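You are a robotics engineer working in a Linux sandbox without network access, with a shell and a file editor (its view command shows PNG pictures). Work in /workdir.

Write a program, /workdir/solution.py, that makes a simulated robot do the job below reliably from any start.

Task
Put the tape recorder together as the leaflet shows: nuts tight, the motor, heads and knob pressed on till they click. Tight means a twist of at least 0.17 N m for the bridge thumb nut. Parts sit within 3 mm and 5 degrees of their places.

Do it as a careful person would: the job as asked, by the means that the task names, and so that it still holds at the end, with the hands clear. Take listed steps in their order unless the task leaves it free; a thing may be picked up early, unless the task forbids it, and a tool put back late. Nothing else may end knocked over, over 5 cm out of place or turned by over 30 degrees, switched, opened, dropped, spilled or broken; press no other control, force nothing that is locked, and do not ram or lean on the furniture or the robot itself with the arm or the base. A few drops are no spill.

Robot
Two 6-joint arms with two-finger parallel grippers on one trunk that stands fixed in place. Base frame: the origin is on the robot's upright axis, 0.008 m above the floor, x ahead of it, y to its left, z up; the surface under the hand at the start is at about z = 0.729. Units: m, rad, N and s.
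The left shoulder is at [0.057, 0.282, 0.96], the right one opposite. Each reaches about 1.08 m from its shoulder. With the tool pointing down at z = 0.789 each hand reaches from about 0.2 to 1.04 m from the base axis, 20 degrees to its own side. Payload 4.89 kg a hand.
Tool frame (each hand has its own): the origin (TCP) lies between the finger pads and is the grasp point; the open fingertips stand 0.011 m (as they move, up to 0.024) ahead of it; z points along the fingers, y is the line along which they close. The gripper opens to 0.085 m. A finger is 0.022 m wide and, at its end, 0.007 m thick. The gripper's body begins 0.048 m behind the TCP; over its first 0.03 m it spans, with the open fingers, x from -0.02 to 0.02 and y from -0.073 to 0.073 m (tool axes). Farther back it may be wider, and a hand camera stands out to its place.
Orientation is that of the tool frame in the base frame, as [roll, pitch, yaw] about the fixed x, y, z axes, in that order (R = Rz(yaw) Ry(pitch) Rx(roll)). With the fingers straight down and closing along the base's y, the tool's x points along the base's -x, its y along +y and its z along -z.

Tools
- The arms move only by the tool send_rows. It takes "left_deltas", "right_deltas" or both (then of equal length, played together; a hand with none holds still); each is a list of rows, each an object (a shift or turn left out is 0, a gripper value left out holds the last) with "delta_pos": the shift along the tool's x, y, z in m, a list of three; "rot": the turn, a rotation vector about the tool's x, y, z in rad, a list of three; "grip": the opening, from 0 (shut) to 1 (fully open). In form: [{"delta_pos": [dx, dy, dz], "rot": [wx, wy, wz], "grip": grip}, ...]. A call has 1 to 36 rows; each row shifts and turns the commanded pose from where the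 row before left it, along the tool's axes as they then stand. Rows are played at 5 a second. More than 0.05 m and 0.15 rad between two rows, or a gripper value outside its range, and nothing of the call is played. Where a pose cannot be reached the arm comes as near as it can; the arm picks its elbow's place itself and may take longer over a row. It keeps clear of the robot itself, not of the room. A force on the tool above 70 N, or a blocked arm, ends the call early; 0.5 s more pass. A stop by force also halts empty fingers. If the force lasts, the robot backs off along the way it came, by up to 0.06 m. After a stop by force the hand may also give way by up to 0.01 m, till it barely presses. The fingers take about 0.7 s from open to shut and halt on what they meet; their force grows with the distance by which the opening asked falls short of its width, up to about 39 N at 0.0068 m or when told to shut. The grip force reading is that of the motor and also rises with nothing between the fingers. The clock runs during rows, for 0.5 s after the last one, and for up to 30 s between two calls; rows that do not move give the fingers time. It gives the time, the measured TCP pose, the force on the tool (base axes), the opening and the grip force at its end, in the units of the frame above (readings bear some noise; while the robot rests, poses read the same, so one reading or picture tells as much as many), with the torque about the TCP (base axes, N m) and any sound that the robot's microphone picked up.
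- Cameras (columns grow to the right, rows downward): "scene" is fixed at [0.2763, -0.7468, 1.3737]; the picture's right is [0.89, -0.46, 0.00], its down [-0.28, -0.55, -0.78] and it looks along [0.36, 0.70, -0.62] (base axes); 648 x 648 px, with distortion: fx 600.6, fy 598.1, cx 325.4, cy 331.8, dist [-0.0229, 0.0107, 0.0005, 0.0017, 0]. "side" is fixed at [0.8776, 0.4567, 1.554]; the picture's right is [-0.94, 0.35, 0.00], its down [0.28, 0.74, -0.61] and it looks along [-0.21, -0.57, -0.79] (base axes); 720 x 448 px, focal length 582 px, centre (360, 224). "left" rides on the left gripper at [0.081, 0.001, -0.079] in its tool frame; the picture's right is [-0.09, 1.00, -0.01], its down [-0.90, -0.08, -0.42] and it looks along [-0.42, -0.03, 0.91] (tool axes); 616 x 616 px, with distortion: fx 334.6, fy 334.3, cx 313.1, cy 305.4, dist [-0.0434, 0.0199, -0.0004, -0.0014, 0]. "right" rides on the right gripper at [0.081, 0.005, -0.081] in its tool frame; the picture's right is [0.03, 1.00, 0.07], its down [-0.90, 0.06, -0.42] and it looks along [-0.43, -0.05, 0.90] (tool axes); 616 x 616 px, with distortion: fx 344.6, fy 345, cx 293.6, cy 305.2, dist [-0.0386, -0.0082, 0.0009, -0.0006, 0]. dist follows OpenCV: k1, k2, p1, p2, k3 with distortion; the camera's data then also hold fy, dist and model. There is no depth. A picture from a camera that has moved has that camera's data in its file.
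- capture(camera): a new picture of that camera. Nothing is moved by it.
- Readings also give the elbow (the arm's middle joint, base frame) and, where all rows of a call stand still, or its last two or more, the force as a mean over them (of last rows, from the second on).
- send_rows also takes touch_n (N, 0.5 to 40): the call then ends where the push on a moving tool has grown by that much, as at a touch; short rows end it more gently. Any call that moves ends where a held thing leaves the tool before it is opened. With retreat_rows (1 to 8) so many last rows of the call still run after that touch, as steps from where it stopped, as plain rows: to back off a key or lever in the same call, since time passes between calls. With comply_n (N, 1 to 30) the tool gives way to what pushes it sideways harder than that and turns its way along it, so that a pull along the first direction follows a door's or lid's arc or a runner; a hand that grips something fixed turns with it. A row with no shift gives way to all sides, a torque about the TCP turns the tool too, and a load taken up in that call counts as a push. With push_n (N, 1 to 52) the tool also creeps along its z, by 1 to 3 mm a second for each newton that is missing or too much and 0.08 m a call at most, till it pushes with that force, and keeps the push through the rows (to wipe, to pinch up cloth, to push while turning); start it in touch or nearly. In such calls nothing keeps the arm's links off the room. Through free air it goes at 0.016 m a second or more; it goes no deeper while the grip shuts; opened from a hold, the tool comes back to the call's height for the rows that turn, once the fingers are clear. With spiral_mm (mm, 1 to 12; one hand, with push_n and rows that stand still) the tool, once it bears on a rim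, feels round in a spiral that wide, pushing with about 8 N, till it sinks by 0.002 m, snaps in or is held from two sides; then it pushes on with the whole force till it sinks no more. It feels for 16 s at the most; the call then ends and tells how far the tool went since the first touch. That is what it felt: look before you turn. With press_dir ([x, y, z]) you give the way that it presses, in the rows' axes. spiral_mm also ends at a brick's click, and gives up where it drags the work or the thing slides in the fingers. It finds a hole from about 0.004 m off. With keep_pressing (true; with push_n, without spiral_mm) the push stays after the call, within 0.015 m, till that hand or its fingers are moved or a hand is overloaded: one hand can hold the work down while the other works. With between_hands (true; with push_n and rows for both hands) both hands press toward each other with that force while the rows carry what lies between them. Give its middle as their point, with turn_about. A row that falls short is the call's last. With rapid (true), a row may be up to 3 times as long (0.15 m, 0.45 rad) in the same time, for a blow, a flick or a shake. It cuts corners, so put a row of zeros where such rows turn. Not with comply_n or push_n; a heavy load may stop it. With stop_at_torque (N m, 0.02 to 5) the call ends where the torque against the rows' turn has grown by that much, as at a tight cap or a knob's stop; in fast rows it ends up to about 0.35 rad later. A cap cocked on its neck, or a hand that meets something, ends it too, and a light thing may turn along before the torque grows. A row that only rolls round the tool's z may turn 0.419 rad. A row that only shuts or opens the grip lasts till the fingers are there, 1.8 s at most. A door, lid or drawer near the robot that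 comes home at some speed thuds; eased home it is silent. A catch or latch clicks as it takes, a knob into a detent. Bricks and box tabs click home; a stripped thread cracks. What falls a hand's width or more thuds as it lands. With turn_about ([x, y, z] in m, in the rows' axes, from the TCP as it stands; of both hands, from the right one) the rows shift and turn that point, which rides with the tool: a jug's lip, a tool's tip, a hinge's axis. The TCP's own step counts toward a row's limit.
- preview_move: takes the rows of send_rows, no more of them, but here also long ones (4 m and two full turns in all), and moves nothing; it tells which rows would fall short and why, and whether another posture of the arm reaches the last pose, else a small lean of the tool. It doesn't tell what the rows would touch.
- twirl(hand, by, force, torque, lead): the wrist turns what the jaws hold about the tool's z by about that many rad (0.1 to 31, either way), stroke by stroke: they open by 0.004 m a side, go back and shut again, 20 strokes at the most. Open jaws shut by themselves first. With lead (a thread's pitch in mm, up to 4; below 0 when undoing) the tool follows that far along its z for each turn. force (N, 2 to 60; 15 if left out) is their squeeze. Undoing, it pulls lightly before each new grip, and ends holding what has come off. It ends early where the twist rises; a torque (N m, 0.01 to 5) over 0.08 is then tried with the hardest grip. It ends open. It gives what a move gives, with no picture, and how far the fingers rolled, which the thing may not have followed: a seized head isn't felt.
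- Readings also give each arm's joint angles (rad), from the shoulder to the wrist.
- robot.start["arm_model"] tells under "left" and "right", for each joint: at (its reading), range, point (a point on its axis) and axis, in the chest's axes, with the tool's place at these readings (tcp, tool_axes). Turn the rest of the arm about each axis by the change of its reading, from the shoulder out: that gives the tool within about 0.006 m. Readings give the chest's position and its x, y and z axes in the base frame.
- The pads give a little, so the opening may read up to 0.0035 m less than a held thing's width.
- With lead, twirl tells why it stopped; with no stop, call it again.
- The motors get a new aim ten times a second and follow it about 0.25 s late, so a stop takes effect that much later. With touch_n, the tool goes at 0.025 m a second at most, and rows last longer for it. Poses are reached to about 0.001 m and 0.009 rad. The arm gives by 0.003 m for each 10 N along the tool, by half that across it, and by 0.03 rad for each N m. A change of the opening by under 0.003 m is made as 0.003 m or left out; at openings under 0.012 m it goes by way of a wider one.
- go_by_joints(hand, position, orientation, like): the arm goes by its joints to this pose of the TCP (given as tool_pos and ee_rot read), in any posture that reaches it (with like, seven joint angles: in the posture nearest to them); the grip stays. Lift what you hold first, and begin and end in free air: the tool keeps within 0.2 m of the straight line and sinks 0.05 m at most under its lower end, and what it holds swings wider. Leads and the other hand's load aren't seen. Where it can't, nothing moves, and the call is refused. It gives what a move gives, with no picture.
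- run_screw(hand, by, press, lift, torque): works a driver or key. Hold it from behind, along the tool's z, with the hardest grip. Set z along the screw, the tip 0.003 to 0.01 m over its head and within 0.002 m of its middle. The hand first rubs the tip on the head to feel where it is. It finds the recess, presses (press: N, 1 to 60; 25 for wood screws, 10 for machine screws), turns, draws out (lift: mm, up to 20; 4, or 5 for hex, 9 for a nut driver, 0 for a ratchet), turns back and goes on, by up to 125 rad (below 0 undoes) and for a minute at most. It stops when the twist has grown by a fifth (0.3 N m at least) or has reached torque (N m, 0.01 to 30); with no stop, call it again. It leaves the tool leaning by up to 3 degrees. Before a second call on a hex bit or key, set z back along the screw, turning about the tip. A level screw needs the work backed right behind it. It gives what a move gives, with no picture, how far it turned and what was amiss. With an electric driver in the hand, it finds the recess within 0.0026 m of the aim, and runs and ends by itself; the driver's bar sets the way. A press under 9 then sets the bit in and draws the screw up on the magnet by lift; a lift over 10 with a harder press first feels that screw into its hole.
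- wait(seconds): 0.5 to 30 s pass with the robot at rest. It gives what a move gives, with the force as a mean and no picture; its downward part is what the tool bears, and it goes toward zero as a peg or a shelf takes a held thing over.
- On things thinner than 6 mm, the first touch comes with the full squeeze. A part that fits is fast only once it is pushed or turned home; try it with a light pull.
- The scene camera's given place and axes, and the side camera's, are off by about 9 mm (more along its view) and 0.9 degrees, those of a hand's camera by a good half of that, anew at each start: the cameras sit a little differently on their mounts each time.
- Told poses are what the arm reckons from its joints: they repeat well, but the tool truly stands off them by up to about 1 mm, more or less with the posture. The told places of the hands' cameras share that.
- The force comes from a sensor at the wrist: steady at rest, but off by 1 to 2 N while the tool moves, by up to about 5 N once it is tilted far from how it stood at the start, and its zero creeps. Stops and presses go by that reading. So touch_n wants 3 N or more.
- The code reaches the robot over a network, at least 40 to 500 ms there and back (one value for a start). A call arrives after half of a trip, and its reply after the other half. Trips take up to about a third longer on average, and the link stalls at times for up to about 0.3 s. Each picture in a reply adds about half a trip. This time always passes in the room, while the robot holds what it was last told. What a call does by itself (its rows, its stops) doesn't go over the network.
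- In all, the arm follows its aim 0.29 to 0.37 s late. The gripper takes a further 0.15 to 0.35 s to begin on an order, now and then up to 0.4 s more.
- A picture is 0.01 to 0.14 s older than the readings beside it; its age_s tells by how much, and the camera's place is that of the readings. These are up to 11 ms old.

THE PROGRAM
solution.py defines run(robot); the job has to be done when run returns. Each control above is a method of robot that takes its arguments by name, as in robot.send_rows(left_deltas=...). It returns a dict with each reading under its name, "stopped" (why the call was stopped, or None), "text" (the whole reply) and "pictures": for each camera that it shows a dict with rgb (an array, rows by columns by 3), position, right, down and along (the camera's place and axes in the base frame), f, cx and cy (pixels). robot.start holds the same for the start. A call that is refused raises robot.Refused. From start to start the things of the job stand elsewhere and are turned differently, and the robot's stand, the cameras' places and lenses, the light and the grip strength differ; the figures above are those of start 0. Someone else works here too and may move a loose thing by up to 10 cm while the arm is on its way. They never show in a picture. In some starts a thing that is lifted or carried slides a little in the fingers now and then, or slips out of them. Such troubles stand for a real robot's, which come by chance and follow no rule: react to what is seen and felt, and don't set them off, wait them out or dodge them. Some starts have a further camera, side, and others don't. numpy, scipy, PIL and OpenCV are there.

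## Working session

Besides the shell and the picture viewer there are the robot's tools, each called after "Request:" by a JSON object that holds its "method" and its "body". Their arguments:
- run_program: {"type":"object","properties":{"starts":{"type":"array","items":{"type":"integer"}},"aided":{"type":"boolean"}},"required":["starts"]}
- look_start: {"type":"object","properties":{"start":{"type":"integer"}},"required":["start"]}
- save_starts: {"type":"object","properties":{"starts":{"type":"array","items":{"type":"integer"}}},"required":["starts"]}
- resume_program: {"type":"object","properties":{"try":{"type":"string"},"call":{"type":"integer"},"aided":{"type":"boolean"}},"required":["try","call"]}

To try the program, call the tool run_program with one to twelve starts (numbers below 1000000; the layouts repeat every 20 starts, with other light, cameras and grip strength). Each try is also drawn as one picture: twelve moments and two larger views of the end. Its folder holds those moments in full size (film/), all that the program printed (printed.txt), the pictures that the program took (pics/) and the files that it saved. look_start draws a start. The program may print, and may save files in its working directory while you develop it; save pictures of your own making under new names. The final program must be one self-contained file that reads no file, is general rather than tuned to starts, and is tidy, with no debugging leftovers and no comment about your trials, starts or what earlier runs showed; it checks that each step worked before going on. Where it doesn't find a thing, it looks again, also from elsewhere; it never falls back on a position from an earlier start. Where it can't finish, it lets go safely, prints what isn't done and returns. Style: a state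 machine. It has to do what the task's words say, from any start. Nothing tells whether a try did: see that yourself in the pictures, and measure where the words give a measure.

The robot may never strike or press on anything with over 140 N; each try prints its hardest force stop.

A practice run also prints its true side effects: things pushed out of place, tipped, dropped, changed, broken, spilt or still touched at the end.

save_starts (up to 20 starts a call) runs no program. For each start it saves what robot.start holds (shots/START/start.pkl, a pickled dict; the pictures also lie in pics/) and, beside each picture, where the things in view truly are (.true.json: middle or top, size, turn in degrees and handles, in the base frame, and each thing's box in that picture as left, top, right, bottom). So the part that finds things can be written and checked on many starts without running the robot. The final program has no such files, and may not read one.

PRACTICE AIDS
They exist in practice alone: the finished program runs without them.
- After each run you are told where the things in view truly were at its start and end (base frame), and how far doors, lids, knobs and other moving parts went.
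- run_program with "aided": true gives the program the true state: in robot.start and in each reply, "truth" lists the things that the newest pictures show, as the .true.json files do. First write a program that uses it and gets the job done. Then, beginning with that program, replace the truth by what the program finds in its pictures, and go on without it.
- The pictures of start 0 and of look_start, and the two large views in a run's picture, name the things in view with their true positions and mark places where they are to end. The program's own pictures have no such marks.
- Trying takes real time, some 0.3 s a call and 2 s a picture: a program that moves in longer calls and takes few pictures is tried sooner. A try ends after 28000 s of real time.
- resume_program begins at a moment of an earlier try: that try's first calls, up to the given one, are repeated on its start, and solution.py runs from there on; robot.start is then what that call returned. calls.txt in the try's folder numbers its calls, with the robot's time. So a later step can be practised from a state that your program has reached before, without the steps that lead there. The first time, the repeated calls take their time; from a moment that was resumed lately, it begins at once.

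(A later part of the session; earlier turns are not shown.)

Request:
{"method": "run_program", "body": {"starts": [203,204,206,207,209,210,211,213,217,219,201,218], "aided": true}}

```text
start 203: the program ran to its end; ended at 1725 s after 895 calls; force stops 0; side effects: none; picture: runs/022_start203/film.png
truly, at the start (base frame, m): tape recorder case middle [0.718, 0.128, 0.776], turned -87.0 degrees; capstan flywheel middle [0.655, 0.342, 0.76], turned -158.0 degrees; idler wheel middle [0.762, -0.101, 0.744], turned 15.0 degrees; reel platter middle [0.564, 0.288, 0.747], turned -139.0 degrees; reel platter middle [0.556, 0.217, 0.747], turned 90.0 degrees; head bridge middle [0.513, -0.097, 0.749], turned -71.0 degrees; pinch roller middle [0.608, 0.053, 0.745], turned 16.0 degrees; tape guide middle [0.863, -0.216, 0.745], turned -179.0 degrees; tape guide middle [0.687, -0.094, 0.745], turned 76.0 degrees; full tape reel middle [0.795, 0.379, 0.744], turned -78.0 degrees; empty tape reel middle [0.701, -0.186, 0.744], turned -49.0 degrees; tape motor middle [0.555, 0.35, 0.754], turned -108.0 degrees; bridge thumb nut middle [0.474, 0.101, 0.746], turned 43.0 degrees; bridge thumb nut middle [0.826, -0.053, 0.746], turned -5.0 degrees; erase head middle [0.592, -0.005, 0.745], turned -131.0 degrees; play head middle [0.504, 0.221, 0.745], turned -30.0 degrees
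truly, at the end (base frame, m): tape recorder case middle [0.717, 0.127, 0.776], turned -87.0 degrees; capstan flywheel middle [0.692, 0.091, 0.795], turned -146.0 degrees; idler wheel middle [0.704, 0.134, 0.781], turned 67.0 degrees; reel platter middle [0.763, 0.077, 0.783], turned -157.0 degrees; reel platter middle [0.758, 0.181, 0.783], turned 93.0 degrees; head bridge middle [0.677, 0.126, 0.803], turned -87.0 degrees; pinch roller middle [0.678, 0.09, 0.804], turned 0.0 degrees; tape guide middle [0.693, 0.068, 0.805], turned -145.0 degrees; tape guide middle [0.687, 0.181, 0.805], turned 171.0 degrees; full tape reel middle [0.759, 0.181, 0.799], turned -65.0 degrees; empty tape reel middle [0.763, 0.078, 0.799], turned -34.0 degrees; tape motor middle [0.711, 0.156, 0.768], turned -51.0 degrees; bridge thumb nut middle [0.672, 0.2, 0.805], turned 44.0 degrees; bridge thumb nut middle [0.678, 0.05, 0.805], turned -13.0 degrees; erase head middle [0.684, 0.155, 0.807], turned 93.0 degrees; play head middle [0.685, 0.126, 0.806], turned 93.0 degrees
left 0 t1724 motor:CHECK>PRESS flywheel:INSPECT>HUNT

start 204: the program ran to its end; ended at 1728 s after 895 calls; force stops 0; side effects: none; picture: runs/022_start204/film.png
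truly, at the start (base frame, m): tape recorder case middle [0.743, 0.084, 0.784], turned -103.0 degrees; capstan flywheel middle [0.764, 0.282, 0.768], turned 78.0 degrees; idler wheel middle [0.534, -0.117, 0.753], turned 90.0 degrees; reel platter middle [0.598, -0.07, 0.756], turned -167.0 degrees; reel platter middle [0.748, -0.082, 0.756], turned 11.0 degrees; head bridge middle [0.548, 0.066, 0.766], turned -82.0 degrees; pinch roller middle [0.576, -0.236, 0.753], turned -46.0 degrees; tape guide middle [0.55, 0.18, 0.754], turned 96.0 degrees; tape guide middle [0.87, 0.033, 0.754], turned 108.0 degrees; full tape reel middle [0.677, -0.154, 0.753], turned -130.0 degrees; empty tape reel middle [0.852, -0.141, 0.753], turned 48.0 degrees; tape motor middle [0.622, 0.28, 0.762], turned 46.0 degrees; bridge thumb nut middle [0.951, 0.295, 0.754], turned 44.0 degrees; bridge thumb nut middle [0.539, 0.304, 0.754], turned 6.0 degrees; erase head middle [0.599, -0.128, 0.753], turned -104.0 degrees; play head middle [0.563, 0.403, 0.753], turned 59.0 degrees
truly, at the end (base frame, m): tape recorder case middle [0.742, 0.084, 0.784], turned -103.0 degrees; capstan flywheel middle [0.707, 0.055, 0.805], turned 55.0 degrees; idler wheel middle [0.731, 0.094, 0.79], turned 118.0 degrees; reel platter middle [0.773, 0.023, 0.792], turned -180.0 degrees; reel platter middle [0.797, 0.126, 0.792], turned 88.0 degrees; head bridge middle [0.703, 0.094, 0.812], turned -103.0 degrees; pinch roller middle [0.694, 0.059, 0.814], turned -80.0 degrees; tape guide middle [0.703, 0.033, 0.814], turned 29.0 degrees; tape guide middle [0.729, 0.145, 0.814], turned 168.0 degrees; full tape reel middle [0.797, 0.125, 0.808], turned -112.0 degrees; empty tape reel middle [0.773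, 0.023, 0.808], turned 65.0 degrees; tape motor middle [0.744, 0.114, 0.777], turned 55.0 degrees; bridge thumb nut middle [0.683, 0.02, 0.815], turned 146.0 degrees; bridge thumb nut middle [0.718, 0.169, 0.815], turned 82.0 degrees; erase head middle [0.718, 0.121, 0.816], turned -103.0 degrees; play head middle [0.711, 0.092, 0.816], turned 77.0 degrees
left 0 t1728 motor:CHECK>PRESS knob:GRASP>RECOVER knob:RECOVER>INSPECT

start 206: the program ran to its end; ended at 1717 s after 868 calls; force stops 0; side effects: none; picture: runs/022_start206/film.png
truly, at the start (base frame, m): tape recorder case middle [0.759, 0.235, 0.772], turned -71.0 degrees; capstan flywheel middle [0.809, 0.527, 0.757], turned 106.0 degrees; idler wheel middle [0.68, 0.008, 0.743], turned -90.0 degrees; reel platter middle [0.609, -0.073, 0.746], turned 143.0 degrees; reel platter middle [0.675, 0.067, 0.746], turned -32.0 degrees; head bridge middle [0.57, 0.185, 0.756], turned -79.0 degrees; pinch roller middle [0.65, 0.381, 0.743], turned 11.0 degrees; tape guide middle [0.612, 0.402, 0.744], turned 64.0 degrees; tape guide middle [0.756, 0.502, 0.744], turned 126.0 degrees; full tape reel middle [0.76, 0.052, 0.743], turned 149.0 degrees; empty tape reel middle [0.901, 0.015, 0.743], turned 81.0 degrees; tape motor middle [0.523, 0.307, 0.752], turned -125.0 degrees; bridge thumb nut middle [0.66, -0.068, 0.744], turned 110.0 degrees; bridge thumb nut middle [0.561, -0.121, 0.744], turned -22.0 degrees; erase head middle [0.575, 0.502, 0.743], turned 52.0 degrees; play head middle [0.677, 0.503, 0.743], turned 141.0 degrees
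truly, at the end (base frame, m): tape recorder case middle [0.758, 0.235, 0.772], turned -71.0 degrees; capstan flywheel middle [0.745, 0.195, 0.791], turned 35.0 degrees; idler wheel middle [0.745, 0.236, 0.777], turned -160.0 degrees; reel platter middle [0.812, 0.202, 0.779], turned 162.0 degrees; reel platter middle [0.781, 0.294, 0.779], turned -24.0 degrees; head bridge middle [0.723, 0.222, 0.798], turned -71.0 degrees; pinch roller middle [0.732, 0.19, 0.799], turned 10.0 degrees; tape guide middle [0.718, 0.274, 0.799], turned -14.0 degrees; tape guide middle [0.753, 0.174, 0.799], turned -158.0 degrees; full tape reel middle [0.781, 0.294, 0.794], turned -172.0 degrees; empty tape reel middle [0.812, 0.201, 0.794], turned 90.0 degrees; tape motor middle [0.745, 0.259, 0.765], turned 130.0 degrees; bridge thumb nut middle [0.698, 0.289, 0.8], turned 16.0 degrees; bridge thumb nut middle [0.743, 0.155, 0.8], turned -48.0 degrees; erase head middle [0.721, 0.251, 0.801], turned -71.0 degrees; play head middle [0.73, 0.225, 0.801], turned -71.0 degrees
left 0 t1716

start 207: the program ran to its end; ended at 1897 s after 965 calls; force stops 0; side effects: none; picture: runs/022_start207/film.png
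truly, at the start (base frame, m): tape recorder case middle [0.771, 0.051, 0.777], turned -60.0 degrees; capstan flywheel middle [0.966, 0.366, 0.761], turned -54.0 degrees; idler wheel middle [0.644, -0.191, 0.746], turned 159.0 degrees; reel platter middle [0.794, -0.174, 0.749], turned 39.0 degrees; reel platter middle [0.702, -0.131, 0.749], turned 32.0 degrees; head bridge middle [0.619, 0.007, 0.759], turned 103.0 degrees; pinch roller middle [0.697, 0.219, 0.747], turned 117.0 degrees; tape guide middle [0.753, -0.188, 0.747], turned 159.0 degrees; tape guide middle [0.598, 0.251, 0.747], turned -168.0 degrees; full tape reel middle [0.868, -0.179, 0.746], turned 156.0 degrees; empty tape reel middle [0.848, -0.264, 0.746], turned -69.0 degrees; tape motor middle [0.894, 0.237, 0.756], turned -165.0 degrees; bridge thumb nut middle [0.675, 0.247, 0.748], turned 1.0 degrees; bridge thumb nut middle [0.813, 0.31, 0.748], turned 24.0 degrees; erase head middle [0.854, -0.092, 0.747], turned -85.0 degrees; play head middle [0.676, -0.293, 0.747], turned 137.0 degrees
truly, at the end (base frame, m): tape recorder case middle [0.771, 0.052, 0.777], turned -60.0 degrees; capstan flywheel middle [0.765, 0.009, 0.796], turned -43.0 degrees; idler wheel middle [0.757, 0.051, 0.782], turned -111.0 degrees; reel platter middle [0.832, 0.029, 0.784], turned 48.0 degrees; reel platter middle [0.783, 0.116, 0.784], turned 52.0 degrees; head bridge middle [0.738, 0.032, 0.803], turned -60.0 degrees; pinch roller middle [0.754, 0.002, 0.804], turned 150.0 degrees; tape guide middle [0.777, -0.01, 0.805], turned 132.0 degrees; tape guide middle [0.723, 0.085, 0.805], turned 137.0 degrees; full tape reel middle [0.782, 0.116, 0.799], turned 177.0 degrees; empty tape reel middle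 [0.832, 0.028, 0.799], turned -48.0 degrees; tape motor middle [0.753, 0.074, 0.769], turned 121.0 degrees; bridge thumb nut middle [0.699, 0.095, 0.805], turned 0.0 degrees; bridge thumb nut middle [0.771, -0.032, 0.805], turned -49.0 degrees; erase head middle [0.731, 0.061, 0.806], turned 120.0 degrees; play head middle [0.745, 0.036, 0.806], turned -60.0 degrees
left 0 t1897 tape guide:GRASP>INSPECT tape guide:INSPECT>HUNT

start 209: the program ran to its end; ended at 1815 s after 869 calls; force stops 0; side effects: none; picture: runs/022_start209/film.png
truly, at the start (base frame, m): tape recorder case middle [0.746, -0.083, 0.763], turned -92.0 degrees; capstan flywheel middle [0.606, 0.096, 0.749], turned -53.0 degrees; idler wheel middle [0.674, 0.063, 0.734], turned -33.0 degrees; reel platter middle [0.53, -0.434, 0.737], turned -65.0 degrees; reel platter middle [0.56, -0.282, 0.737], turned 107.0 degrees; head bridge middle [0.622, -0.039, 0.744], turned -91.0 degrees; pinch roller middle [0.627, -0.384, 0.735], turned 55.0 degrees; tape guide middle [0.698, -0.335, 0.735], turned 88.0 degrees; tape guide middle [0.879, -0.272, 0.735], turned 4.0 degrees; full tape reel middle [0.565, 0.182, 0.734], turned -46.0 degrees; empty tape reel middle [0.857, 0.103, 0.734], turned -180.0 degrees; tape motor middle [0.544, -0.018, 0.743], turned 142.0 degrees; bridge thumb nut middle [0.546, -0.14, 0.736], turned -136.0 degrees; bridge thumb nut middle [0.879, -0.091, 0.736], turned 9.0 degrees; erase head middle [0.696, -0.426, 0.735], turned 153.0 degrees; play head middle [0.714, -0.304, 0.735], turned 66.0 degrees
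truly, at the end (base frame, m): tape recorder case middle [0.744, -0.083, 0.763], turned -92.0 degrees; capstan flywheel middle [0.719, -0.115, 0.781], turned -95.0 degrees; idler wheel middle [0.733, -0.077, 0.767], turned -114.0 degrees; reel platter middle [0.782, -0.131, 0.769], turned -36.0 degrees; reel platter middle [0.785, -0.037, 0.769], turned 120.0 degrees; head bridge middle [0.708, -0.082, 0.787], turned -92.0 degrees; pinch roller middle [0.705, -0.114, 0.789], turned 53.0 degrees; tape guide middle [0.718, -0.135, 0.789], turned 14.0 degrees; tape guide middle [0.721, -0.033, 0.789], turned 87.0 degrees; full tape reel middle [0.785, -0.037, 0.784], turned -57.0 degrees; empty tape reel middle [0.782, -0.132, 0.784], turned 159.0 degrees; tape motor middle [0.741, -0.057, 0.756], turned 80.0 degrees; bridge thumb nut middle [0.704, -0.15, 0.79], turned 111.0 degrees; bridge thumb nut middle [0.708, -0.014, 0.79], turned -148.0 degrees; erase head middle [0.716, -0.056, 0.791], turned 88.0 degrees; play head middle [0.715, -0.082, 0.791], turned -92.0 degrees
left 0 t1815

start 210: the program ran to its end; ended at 2120 s after 979 calls; force stops 0; side effects: none; picture: runs/022_start210/film.png
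truly, at the start (base frame, m): tape recorder case middle [0.732, -0.189, 0.763], turned -101.0 degrees; capstan flywheel middle [0.69, 0.051, 0.748], turned 80.0 degrees; idler wheel middle [0.655, -0.348, 0.733], turned 113.0 degrees; reel platter middle [0.499, -0.3, 0.736], turned 61.0 degrees; reel platter middle [0.586, -0.328, 0.736], turned 164.0 degrees; head bridge middle [0.553, -0.161, 0.746], turned -98.0 degrees; pinch roller middle [0.509, -0.428, 0.734], turned -171.0 degrees; tape guide middle [0.621, 0.185, 0.734], turned -176.0 degrees; tape guide middle [0.499, -0.086, 0.734], turned -37.0 degrees; full tape reel middle [0.576, 0.143, 0.733], turned 20.0 degrees; empty tape reel middle [0.694, -0.442, 0.733], turned -46.0 degrees; tape motor middle [0.799, -0.015, 0.743], turned -127.0 degrees; bridge thumb nut middle [0.547, -0.002, 0.735], turned -171.0 degrees; bridge thumb nut middle [0.62, -0.124, 0.735], turned -87.0 degrees; erase head middle [0.498, -0.38, 0.734], turned -83.0 degrees; play head middle [0.593, -0.472, 0.734], turned 162.0 degrees
truly, at the end (base frame, m): tape recorder case middle [0.729, -0.19, 0.763], turned -100.0 degrees; capstan flywheel middle [0.698, -0.219, 0.782], turned 60.0 degrees; idler wheel middle [0.719, -0.181, 0.768], turned 137.0 degrees; reel platter middle [0.762, -0.247, 0.77], turned 61.0 degrees; reel platter middle [0.779, -0.148, 0.77], turned 174.0 degrees; head bridge middle [0.692, -0.183, 0.789], turned -100.0 degrees; pinch roller middle [0.685, -0.216, 0.791], turned 179.0 degrees; tape guide middle [0.695, -0.24, 0.791], turned 80.0 degrees; tape guide middle [0.715, -0.134, 0.791], turned -2.0 degrees; full tape reel middle [0.779, -0.149, 0.785], turned -8.0 degrees; empty tape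 reel middle [0.761, -0.247, 0.785], turned -36.0 degrees; tape motor middle [0.73, -0.162, 0.756], turned 128.0 degrees; bridge thumb nut middle [0.703, -0.112, 0.792], turned 76.0 degrees; bridge thumb nut middle [0.677, -0.253, 0.792], turned -127.0 degrees; erase head middle [0.705, -0.157, 0.793], turned -100.0 degrees; play head middle [0.7, -0.184, 0.793], turned -100.0 degrees
left 0 t2120 motor:CHECK>PRESS thumb nut:GRASP>INSPECT thumb nut:INSPECT>HUNT erase head:GRASP>RECOVER erase head:RECOVER>INSPECT

start 211: the program ran to its end; ended at 1818 s after 915 calls; force stops 0; side effects: none; picture: runs/022_start211/film.png
truly, at the start (base frame, m): tape recorder case middle [0.668, -0.081, 0.776], turned -115.0 degrees; capstan flywheel middle [0.964, 0.132, 0.761], turned 30.0 degrees; idler wheel middle [0.641, 0.166, 0.746], turned 11.0 degrees; reel platter middle [0.558, 0.251, 0.749], turned 149.0 degrees; reel platter middle [0.469, 0.129, 0.749], turned -48.0 degrees; head bridge middle [0.534, 0.015, 0.757], turned 62.0 degrees; pinch roller middle [0.429, -0.276, 0.746], turned 26.0 degrees; tape guide middle [0.425, -0.072, 0.747], turned 105.0 degrees; tape guide middle [0.424, -0.202, 0.747], turned 12.0 degrees; full tape reel middle [0.699, -0.312, 0.746], turned -147.0 degrees; empty tape reel middle [0.652, -0.411, 0.746], turned 108.0 degrees; tape motor middle [0.778, 0.169, 0.755], turned -6.0 degrees; bridge thumb nut middle [0.594, 0.15, 0.747], turned 141.0 degrees; bridge thumb nut middle [0.513, -0.348, 0.747], turned 173.0 degrees; erase head middle [0.578, -0.204, 0.746], turned -98.0 degrees; play head middle [0.784, -0.119, 0.746], turned -118.0 degrees
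truly, at the end (base frame, m): tape recorder case middle [0.667, -0.081, 0.776], turned -115.0 degrees; capstan flywheel middle [0.629, -0.101, 0.795], turned 64.0 degrees; idler wheel middle [0.659, -0.071, 0.781], turned 67.0 degrees; reel platter middle [0.684, -0.144, 0.783], turned 114.0 degrees; reel platter middle [0.727, -0.053, 0.783], turned -59.0 degrees; head bridge middle [0.633, -0.065, 0.802], turned -115.0 degrees; pinch roller middle [0.617, -0.095, 0.803], turned -16.0 degrees; tape guide middle [0.667, -0.023, 0.804], turned 132.0 degrees; tape guide middle [0.62, -0.121, 0.804], turned 26.0 degrees; full tape reel middle [0.727, -0.053, 0.798], turned -128.0 degrees; empty tape reel middle [0.684, -0.144, 0.798], turned 133.0 degrees; tape motor middle [0.675, -0.054, 0.768], turned 83.0 degrees; bridge thumb nut middle [0.661, 0.002, 0.804], turned 24.0 degrees; bridge thumb nut middle [0.6, -0.129, 0.804], turned 101.0 degrees; erase head middle [0.652, -0.043, 0.807], turned 65.0 degrees; play head middle [0.64, -0.068, 0.805], turned -115.0 degrees
left 0 t1818 knob:CHECK>PRESS

start 213: the program ran to its end; ended at 1823 s after 898 calls; force stops 0; side effects: none; picture: runs/022_start213/film.png
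truly, at the start (base frame, m): tape recorder case middle [0.735, -0.07, 0.772], turned -173.0 degrees; capstan flywheel middle [0.72, 0.259, 0.757], turned -15.0 degrees; idler wheel middle [0.601, -0.187, 0.742], turned -177.0 degrees; reel platter middle [0.565, -0.257, 0.745], turned 14.0 degrees; reel platter middle [0.515, -0.321, 0.745], turned -158.0 degrees; head bridge middle [0.523, -0.037, 0.751], turned -107.0 degrees; pinch roller middle [0.782, 0.04, 0.743], turned 115.0 degrees; tape guide middle [0.666, -0.255, 0.743], turned -58.0 degrees; tape guide middle [0.756, -0.231, 0.743], turned 155.0 degrees; full tape reel middle [0.867, 0.188, 0.742], turned 101.0 degrees; empty tape reel middle [0.817, -0.188, 0.742], turned 30.0 degrees; tape motor middle [0.573, 0.262, 0.752], turned 85.0 degrees; bridge thumb nut middle [0.636, 0.127, 0.744], turned 74.0 degrees; bridge thumb nut middle [0.719, 0.147, 0.744], turned 2.0 degrees; erase head middle [0.834, 0.286, 0.743], turned 112.0 degrees; play head middle [0.547, 0.139, 0.743], turned 6.0 degrees
truly, at the end (base frame, m): tape recorder case middle [0.734, -0.07, 0.772], turned -173.0 degrees; capstan flywheel middle [0.698, -0.048, 0.791], turned -47.0 degrees; idler wheel middle [0.739, -0.057, 0.777], turned 160.0 degrees; reel platter middle [0.789, -0.104, 0.779], turned 32.0 degrees; reel platter middle [0.691, -0.116, 0.779], turned -129.0 degrees; head bridge middle [0.73, -0.032, 0.797], turned -173.0 degrees; pinch roller middle [0.697, -0.035, 0.799], turned 102.0 degrees; tape guide middle [0.677, -0.052, 0.799], turned -46.0 degrees; tape guide middle [0.783, -0.038, 0.799], turned -160.0 degrees; full tape reel middle [0.789, -0.104, 0.794], turned 125.0 degrees; empty tape reel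 middle [0.691, -0.116, 0.794], turned 107.0 degrees; tape motor middle [0.761, -0.062, 0.765], turned 178.0 degrees; bridge thumb nut middle [0.659, -0.039, 0.8], turned -171.0 degrees; bridge thumb nut middle [0.8, -0.021, 0.8], turned 157.0 degrees; erase head middle [0.759, -0.036, 0.801], turned -173.0 degrees; play head middle [0.731, -0.04, 0.801], turned -173.0 degrees
left 0 t1823

start 217: the program ran to its end; ended at 2177 s after 1088 calls; force stops 0; side effects: none; picture: runs/022_start217/film.png
truly, at the start (base frame, m): tape recorder case middle [0.663, 0.036, 0.785], turned -86.0 degrees; capstan flywheel middle [0.738, 0.297, 0.769], turned 89.0 degrees; idler wheel middle [0.607, 0.366, 0.753], turned 175.0 degrees; reel platter middle [0.496, -0.248, 0.756], turned 59.0 degrees; reel platter middle [0.796, -0.214, 0.756], turned 5.0 degrees; head bridge middle [0.507, 0.049, 0.766], turned 88.0 degrees; pinch roller middle [0.557, -0.218, 0.753], turned -154.0 degrees; tape guide middle [0.653, 0.372, 0.754], turned -130.0 degrees; tape guide middle [0.72, -0.264, 0.754], turned 40.0 degrees; full tape reel middle [0.736, -0.173, 0.753], turned -30.0 degrees; empty tape reel middle [0.593, -0.141, 0.753], turned -98.0 degrees; tape motor middle [0.628, 0.305, 0.763], turned 48.0 degrees; bridge thumb nut middle [0.47, -0.087, 0.755], turned -62.0 degrees; bridge thumb nut middle [0.447, 0.034, 0.755], turned 97.0 degrees; erase head middle [0.448, -0.043, 0.753], turned -1.0 degrees; play head middle [0.551, 0.197, 0.753], turned -50.0 degrees
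truly, at the end (base frame, m): tape recorder case middle [0.662, 0.036, 0.785], turned -86.0 degrees; capstan flywheel middle [0.637, -0.002, 0.805], turned 29.0 degrees; idler wheel middle [0.649, 0.042, 0.79], turned 72.0 degrees; reel platter middle [0.711, -0.014, 0.793], turned 83.0 degrees; reel platter middle [0.703, 0.093, 0.793], turned 19.0 degrees; head bridge middle [0.621, 0.033, 0.813], turned -86.0 degrees; pinch roller middle [0.623, -0.003, 0.814], turned 178.0 degrees; tape guide middle [0.631, 0.089, 0.815], turned 124.0 degrees; tape guide middle [0.639, -0.026, 0.815], turned 97.0 degrees; full tape reel middle [0.703, 0.093, 0.809], turned -15.0 degrees; empty tape reel middle [0.71, -0.014, 0.809], turned -113.0 degrees; tape motor middle [0.655, 0.066, 0.777], turned -94.0 degrees; bridge thumb nut middle [0.625, -0.044, 0.816], turned 75.0 degrees; bridge thumb nut middle [0.613, 0.11, 0.816], turned -119.0 degrees; erase head middle [0.628, 0.064, 0.817], turned -86.0 degrees; play head middle [0.63, 0.034, 0.817], turned -86.0 degrees
left 0 t2177 bridge:AIM>HUNT(slip)*2 bridge:GRASP>RECOVER*5 bridge:RECOVER>INSPECT*5 bridge:SET_DOWN>RECOVER

start 219: the program ran to its end; ended at 1689 s after 900 calls; force stops 0; side effects: none; picture: runs/022_start219/film.png
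truly, at the start (base frame, m): tape recorder case middle [0.638, 0.137, 0.775], turned -85.0 degrees; capstan flywheel middle [0.76, 0.406, 0.759], turned 138.0 degrees; idler wheel middle [0.472, 0.401, 0.744], turned -135.0 degrees; reel platter middle [0.669, -0.112, 0.747], turned 101.0 degrees; reel platter middle [0.786, -0.009, 0.747], turned 65.0 degrees; head bridge middle [0.45, 0.138, 0.756], turned -51.0 degrees; pinch roller middle [0.681, -0.027, 0.744], turned -39.0 degrees; tape guide middle [0.475, -0.062, 0.745], turned 21.0 degrees; tape guide middle [0.406, 0.27, 0.745], turned -22.0 degrees; full tape reel middle [0.443, 0.346, 0.744], turned -45.0 degrees; empty tape reel middle [0.844, -0.155, 0.744], turned -177.0 degrees; tape motor middle [0.596, 0.323, 0.754], turned -136.0 degrees; bridge thumb nut middle [0.774, 0.16, 0.746], turned 71.0 degrees; bridge thumb nut middle [0.531, -0.095, 0.746], turned 63.0 degrees; erase head middle [0.5, 0.007, 0.744], turned -95.0 degrees; play head middle [0.612, -0.093, 0.744], turned 20.0 degrees
truly, at the end (base frame, m): tape recorder case middle [0.637, 0.137, 0.775], turned -85.0 degrees; capstan flywheel middle [0.613, 0.1, 0.794], turned 73.0 degrees; idler wheel middle [0.624, 0.143, 0.78], turned 108.0 degrees; reel platter middle [0.684, 0.089, 0.782], turned 106.0 degrees; reel platter middle [0.676, 0.192, 0.782], turned 80.0 degrees; head bridge middle [0.597, 0.134, 0.801], turned -86.0 degrees; pinch roller middle [0.599, 0.099, 0.803], turned 6.0 degrees; tape guide middle [0.615, 0.077, 0.804], turned 16.0 degrees; tape guide middle [0.606, 0.188, 0.804], turned -119.0 degrees; full tape reel middle [0.676, 0.192, 0.797], turned -61.0 degrees; empty tape reel middle [0.683, 0.089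, 0.797], turned -133.0 degrees; tape motor middle [0.63, 0.165, 0.767], turned 120.0 degrees; bridge thumb nut middle [0.589, 0.207, 0.804], turned 167.0 degrees; bridge thumb nut middle [0.602, 0.06, 0.804], turned 180.0 degrees; erase head middle [0.603, 0.163, 0.805], turned -86.0 degrees; play head middle [0.606, 0.134, 0.805], turned -86.0 degrees
left 0 t1689 empty reel:GRASP>RECOVER empty reel:RECOVER>INSPECT knob:CHECK>PRESS

start 201: the program ran to its end; ended at 2180 s after 975 calls; force stops 0; side effects: none; picture: runs/022_start201/film.png
truly, at the start (base frame, m): tape recorder case middle [0.636, 0.173, 0.778], turned -77.0 degrees; capstan flywheel middle [0.724, 0.495, 0.763], turned 103.0 degrees; idler wheel middle [0.5, -0.103, 0.749], turned -115.0 degrees; reel platter middle [0.509, 0.018, 0.752], turned 124.0 degrees; reel platter middle [0.636, 0.387, 0.752], turned 92.0 degrees; head bridge middle [0.482, 0.148, 0.762], turned -76.0 degrees; pinch roller middle [0.453, 0.016, 0.749], turned -81.0 degrees; tape guide middle [0.786, 0.066, 0.75], turned 140.0 degrees; tape guide middle [0.579, 0.358, 0.75], turned 102.0 degrees; full tape reel middle [0.599, -0.117, 0.749], turned 10.0 degrees; empty tape reel middle [0.811, -0.031, 0.749], turned 127.0 degrees; tape motor middle [0.636, 0.447, 0.758], turned 46.0 degrees; bridge thumb nut middle [0.707, -0.003, 0.75], turned 81.0 degrees; bridge thumb nut middle [0.49, 0.328, 0.75], turned 95.0 degrees; erase head middle [0.398, 0.266, 0.749], turned 177.0 degrees; play head middle [0.754, 0.042, 0.749], turned -178.0 degrees
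truly, at the end (base frame, m): tape recorder case middle [0.633, 0.173, 0.778], turned -76.0 degrees; capstan flywheel middle [0.616, 0.136, 0.796], turned 114.0 degrees; idler wheel middle [0.62, 0.177, 0.783], turned -52.0 degrees; reel platter middle [0.684, 0.136, 0.785], turned 128.0 degrees; reel platter middle [0.661, 0.23, 0.785], turned 74.0 degrees; head bridge middle [0.596, 0.164, 0.803], turned -76.0 degrees; pinch roller middle [0.603, 0.132, 0.804], turned -32.0 degrees; tape guide middle [0.621, 0.114, 0.805], turned 112.0 degrees; tape guide middle [0.596, 0.216, 0.805], turned 9.0 degrees; full tape reel middle [0.661, 0.23, 0.799], turned 33.0 degrees; empty tape reel middle [0.684, 0.135, 0.799], turned 131.0 degrees; tape motor middle [0.622, 0.199, 0.771], turned 77.0 degrees; bridge thumb nut middle [0.611, 0.096, 0.805], turned -126.0 degrees; bridge thumb nut middle [0.578, 0.232, 0.805], turned 171.0 degrees; erase head middle [0.597, 0.192, 0.807], turned -77.0 degrees; play head middle [0.604, 0.166, 0.807], turned 104.0 degrees
left 0 t2180 platter:INSPECT>INSPECT*2 platter:INSPECT>TAKE_STOCK

start 218: the program ran to its end; ended at 1912 s after 927 calls; force stops 0; side effects: none; picture: runs/022_start218/film.png
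truly, at the start (base frame, m): tape recorder case middle [0.73, -0.068, 0.77], turned -114.0 degrees; capstan flywheel middle [0.965, 0.133, 0.756], turned 94.0 degrees; idler wheel middle [0.718, -0.266, 0.743], turned -96.0 degrees; reel platter middle [0.596, -0.302, 0.745], turned 30.0 degrees; reel platter middle [0.626, -0.201, 0.745], turned -172.0 degrees; head bridge middle [0.571, -0.1, 0.755], turned -105.0 degrees; pinch roller middle [0.65, 0.234, 0.743], turned -166.0 degrees; tape guide middle [0.573, 0.178, 0.743], turned 135.0 degrees; tape guide middle [0.612, -0.262, 0.743], turned 75.0 degrees; full tape reel middle [0.805, -0.316, 0.743], turned -57.0 degrees; empty tape reel middle [0.719, -0.351, 0.743], turned -111.0 degrees; tape motor middle [0.695, 0.133, 0.751], turned -22.0 degrees; bridge thumb nut middle [0.48, -0.141, 0.742], turned -118.0 degrees; bridge thumb nut middle [0.55, 0.013, 0.744], turned -134.0 degrees; erase head middle [0.824, -0.224, 0.743], turned -29.0 degrees; play head middle [0.883, 0.181, 0.743], turned 25.0 degrees
truly, at the end (base frame, m): tape recorder case middle [0.729, -0.068, 0.77], turned -114.0 degrees; capstan flywheel middle [0.694, -0.087, 0.788], turned 80.0 degrees; idler wheel middle [0.721, -0.058, 0.775], turned -51.0 degrees; reel platter middle [0.746, -0.127, 0.777], turned 36.0 degrees; reel platter middle [0.783, -0.042, 0.777], turned 174.0 degrees; head bridge middle [0.697, -0.053, 0.794], turned -114.0 degrees; pinch roller middle [0.683, -0.082, 0.796], turned 164.0 degrees; tape guide middle [0.728, -0.014, 0.796], turned 52.0 degrees; tape guide middle [0.686, -0.106, 0.796], turned 115.0 degrees; full tape reel middle [0.783, -0.042, 0.791], turned -37.0 degrees; empty tape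 reel middle [0.745, -0.127, 0.791], turned -85.0 degrees; tape motor middle [0.736, -0.043, 0.764], turned 61.0 degrees; bridge thumb nut middle [0.668, -0.114, 0.797], turned -55.0 degrees; bridge thumb nut middle [0.722, 0.008, 0.797], turned 1.0 degrees; erase head middle [0.714, -0.033, 0.798], turned -114.0 degrees; play head middle [0.703, -0.056, 0.798], turned -113.0 degrees
left 0 t1912 motor:CHECK>PRESS
```

```bash
cd /workdir && ls && ls runs | tail -30 && wc -l parts/*.py && cat build.py
```

```text
build.py
dev
parts
parts_old
pics
runs
shots
solution.py
start0
v
018_start17
018_start19
018_start3
018_start4
018_start7
019_start100
019_start101
019_start102
019_start105
019_start106
019_start108
019_start112
019_start114
019_start115
019_start116
019_start118
020_start101
021_start101
022_start201
022_start203
022_start204
022_start206
022_start207
022_start209
022_start210
022_start211
022_start213
022_start217
022_start218
022_start219
    89 parts/10_geometry.py
   139 parts/20_shape.py
   124 parts/25_kinds.py
   268 parts/30_vision.py
   143 parts/40_arm.py
   307 parts/45_finding.py
   212 parts/50_bench.py
   258 parts/60_planning.py
   424 parts/70_job.py
  1964 total
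import sys,glob,pickle
a=dict(x.split('=') for x in sys.argv[1:] if '=' in x)
s=''.join(open(f).read() for f in sorted(glob.glob('parts/*.py')))
if 'final' not in sys.argv:
    snap=None
    if 'run' in a:
        f=open('runs/%s/snaps.pkl'%a['run'],'rb')
        try:
            while True:
                n,x=pickle.load(f)
                if n==int(a['call']): snap=x
        except EOFError: pass
        snap['state']=a.get('state',snap['state']);print(snap['state']);snap=pickle.dumps(snap)
    import zlib,base64
    s+=open('dev/rec.py').read()+'\nimport zlib,base64\nUNTIL=%s\nRESUME=%s\n'%(a.get('until',99),snap and 'zlib.decompress(base64.b64decode(%r))'%base64.b64encode(zlib.compress(snap)))+open('dev/tail.py').read()+(open(a['hook']).read() if 'hook' in a else '')
open('solution.py','w').write(s);compile(s,'s','exec');print(s.count('\n'),'lines')
```

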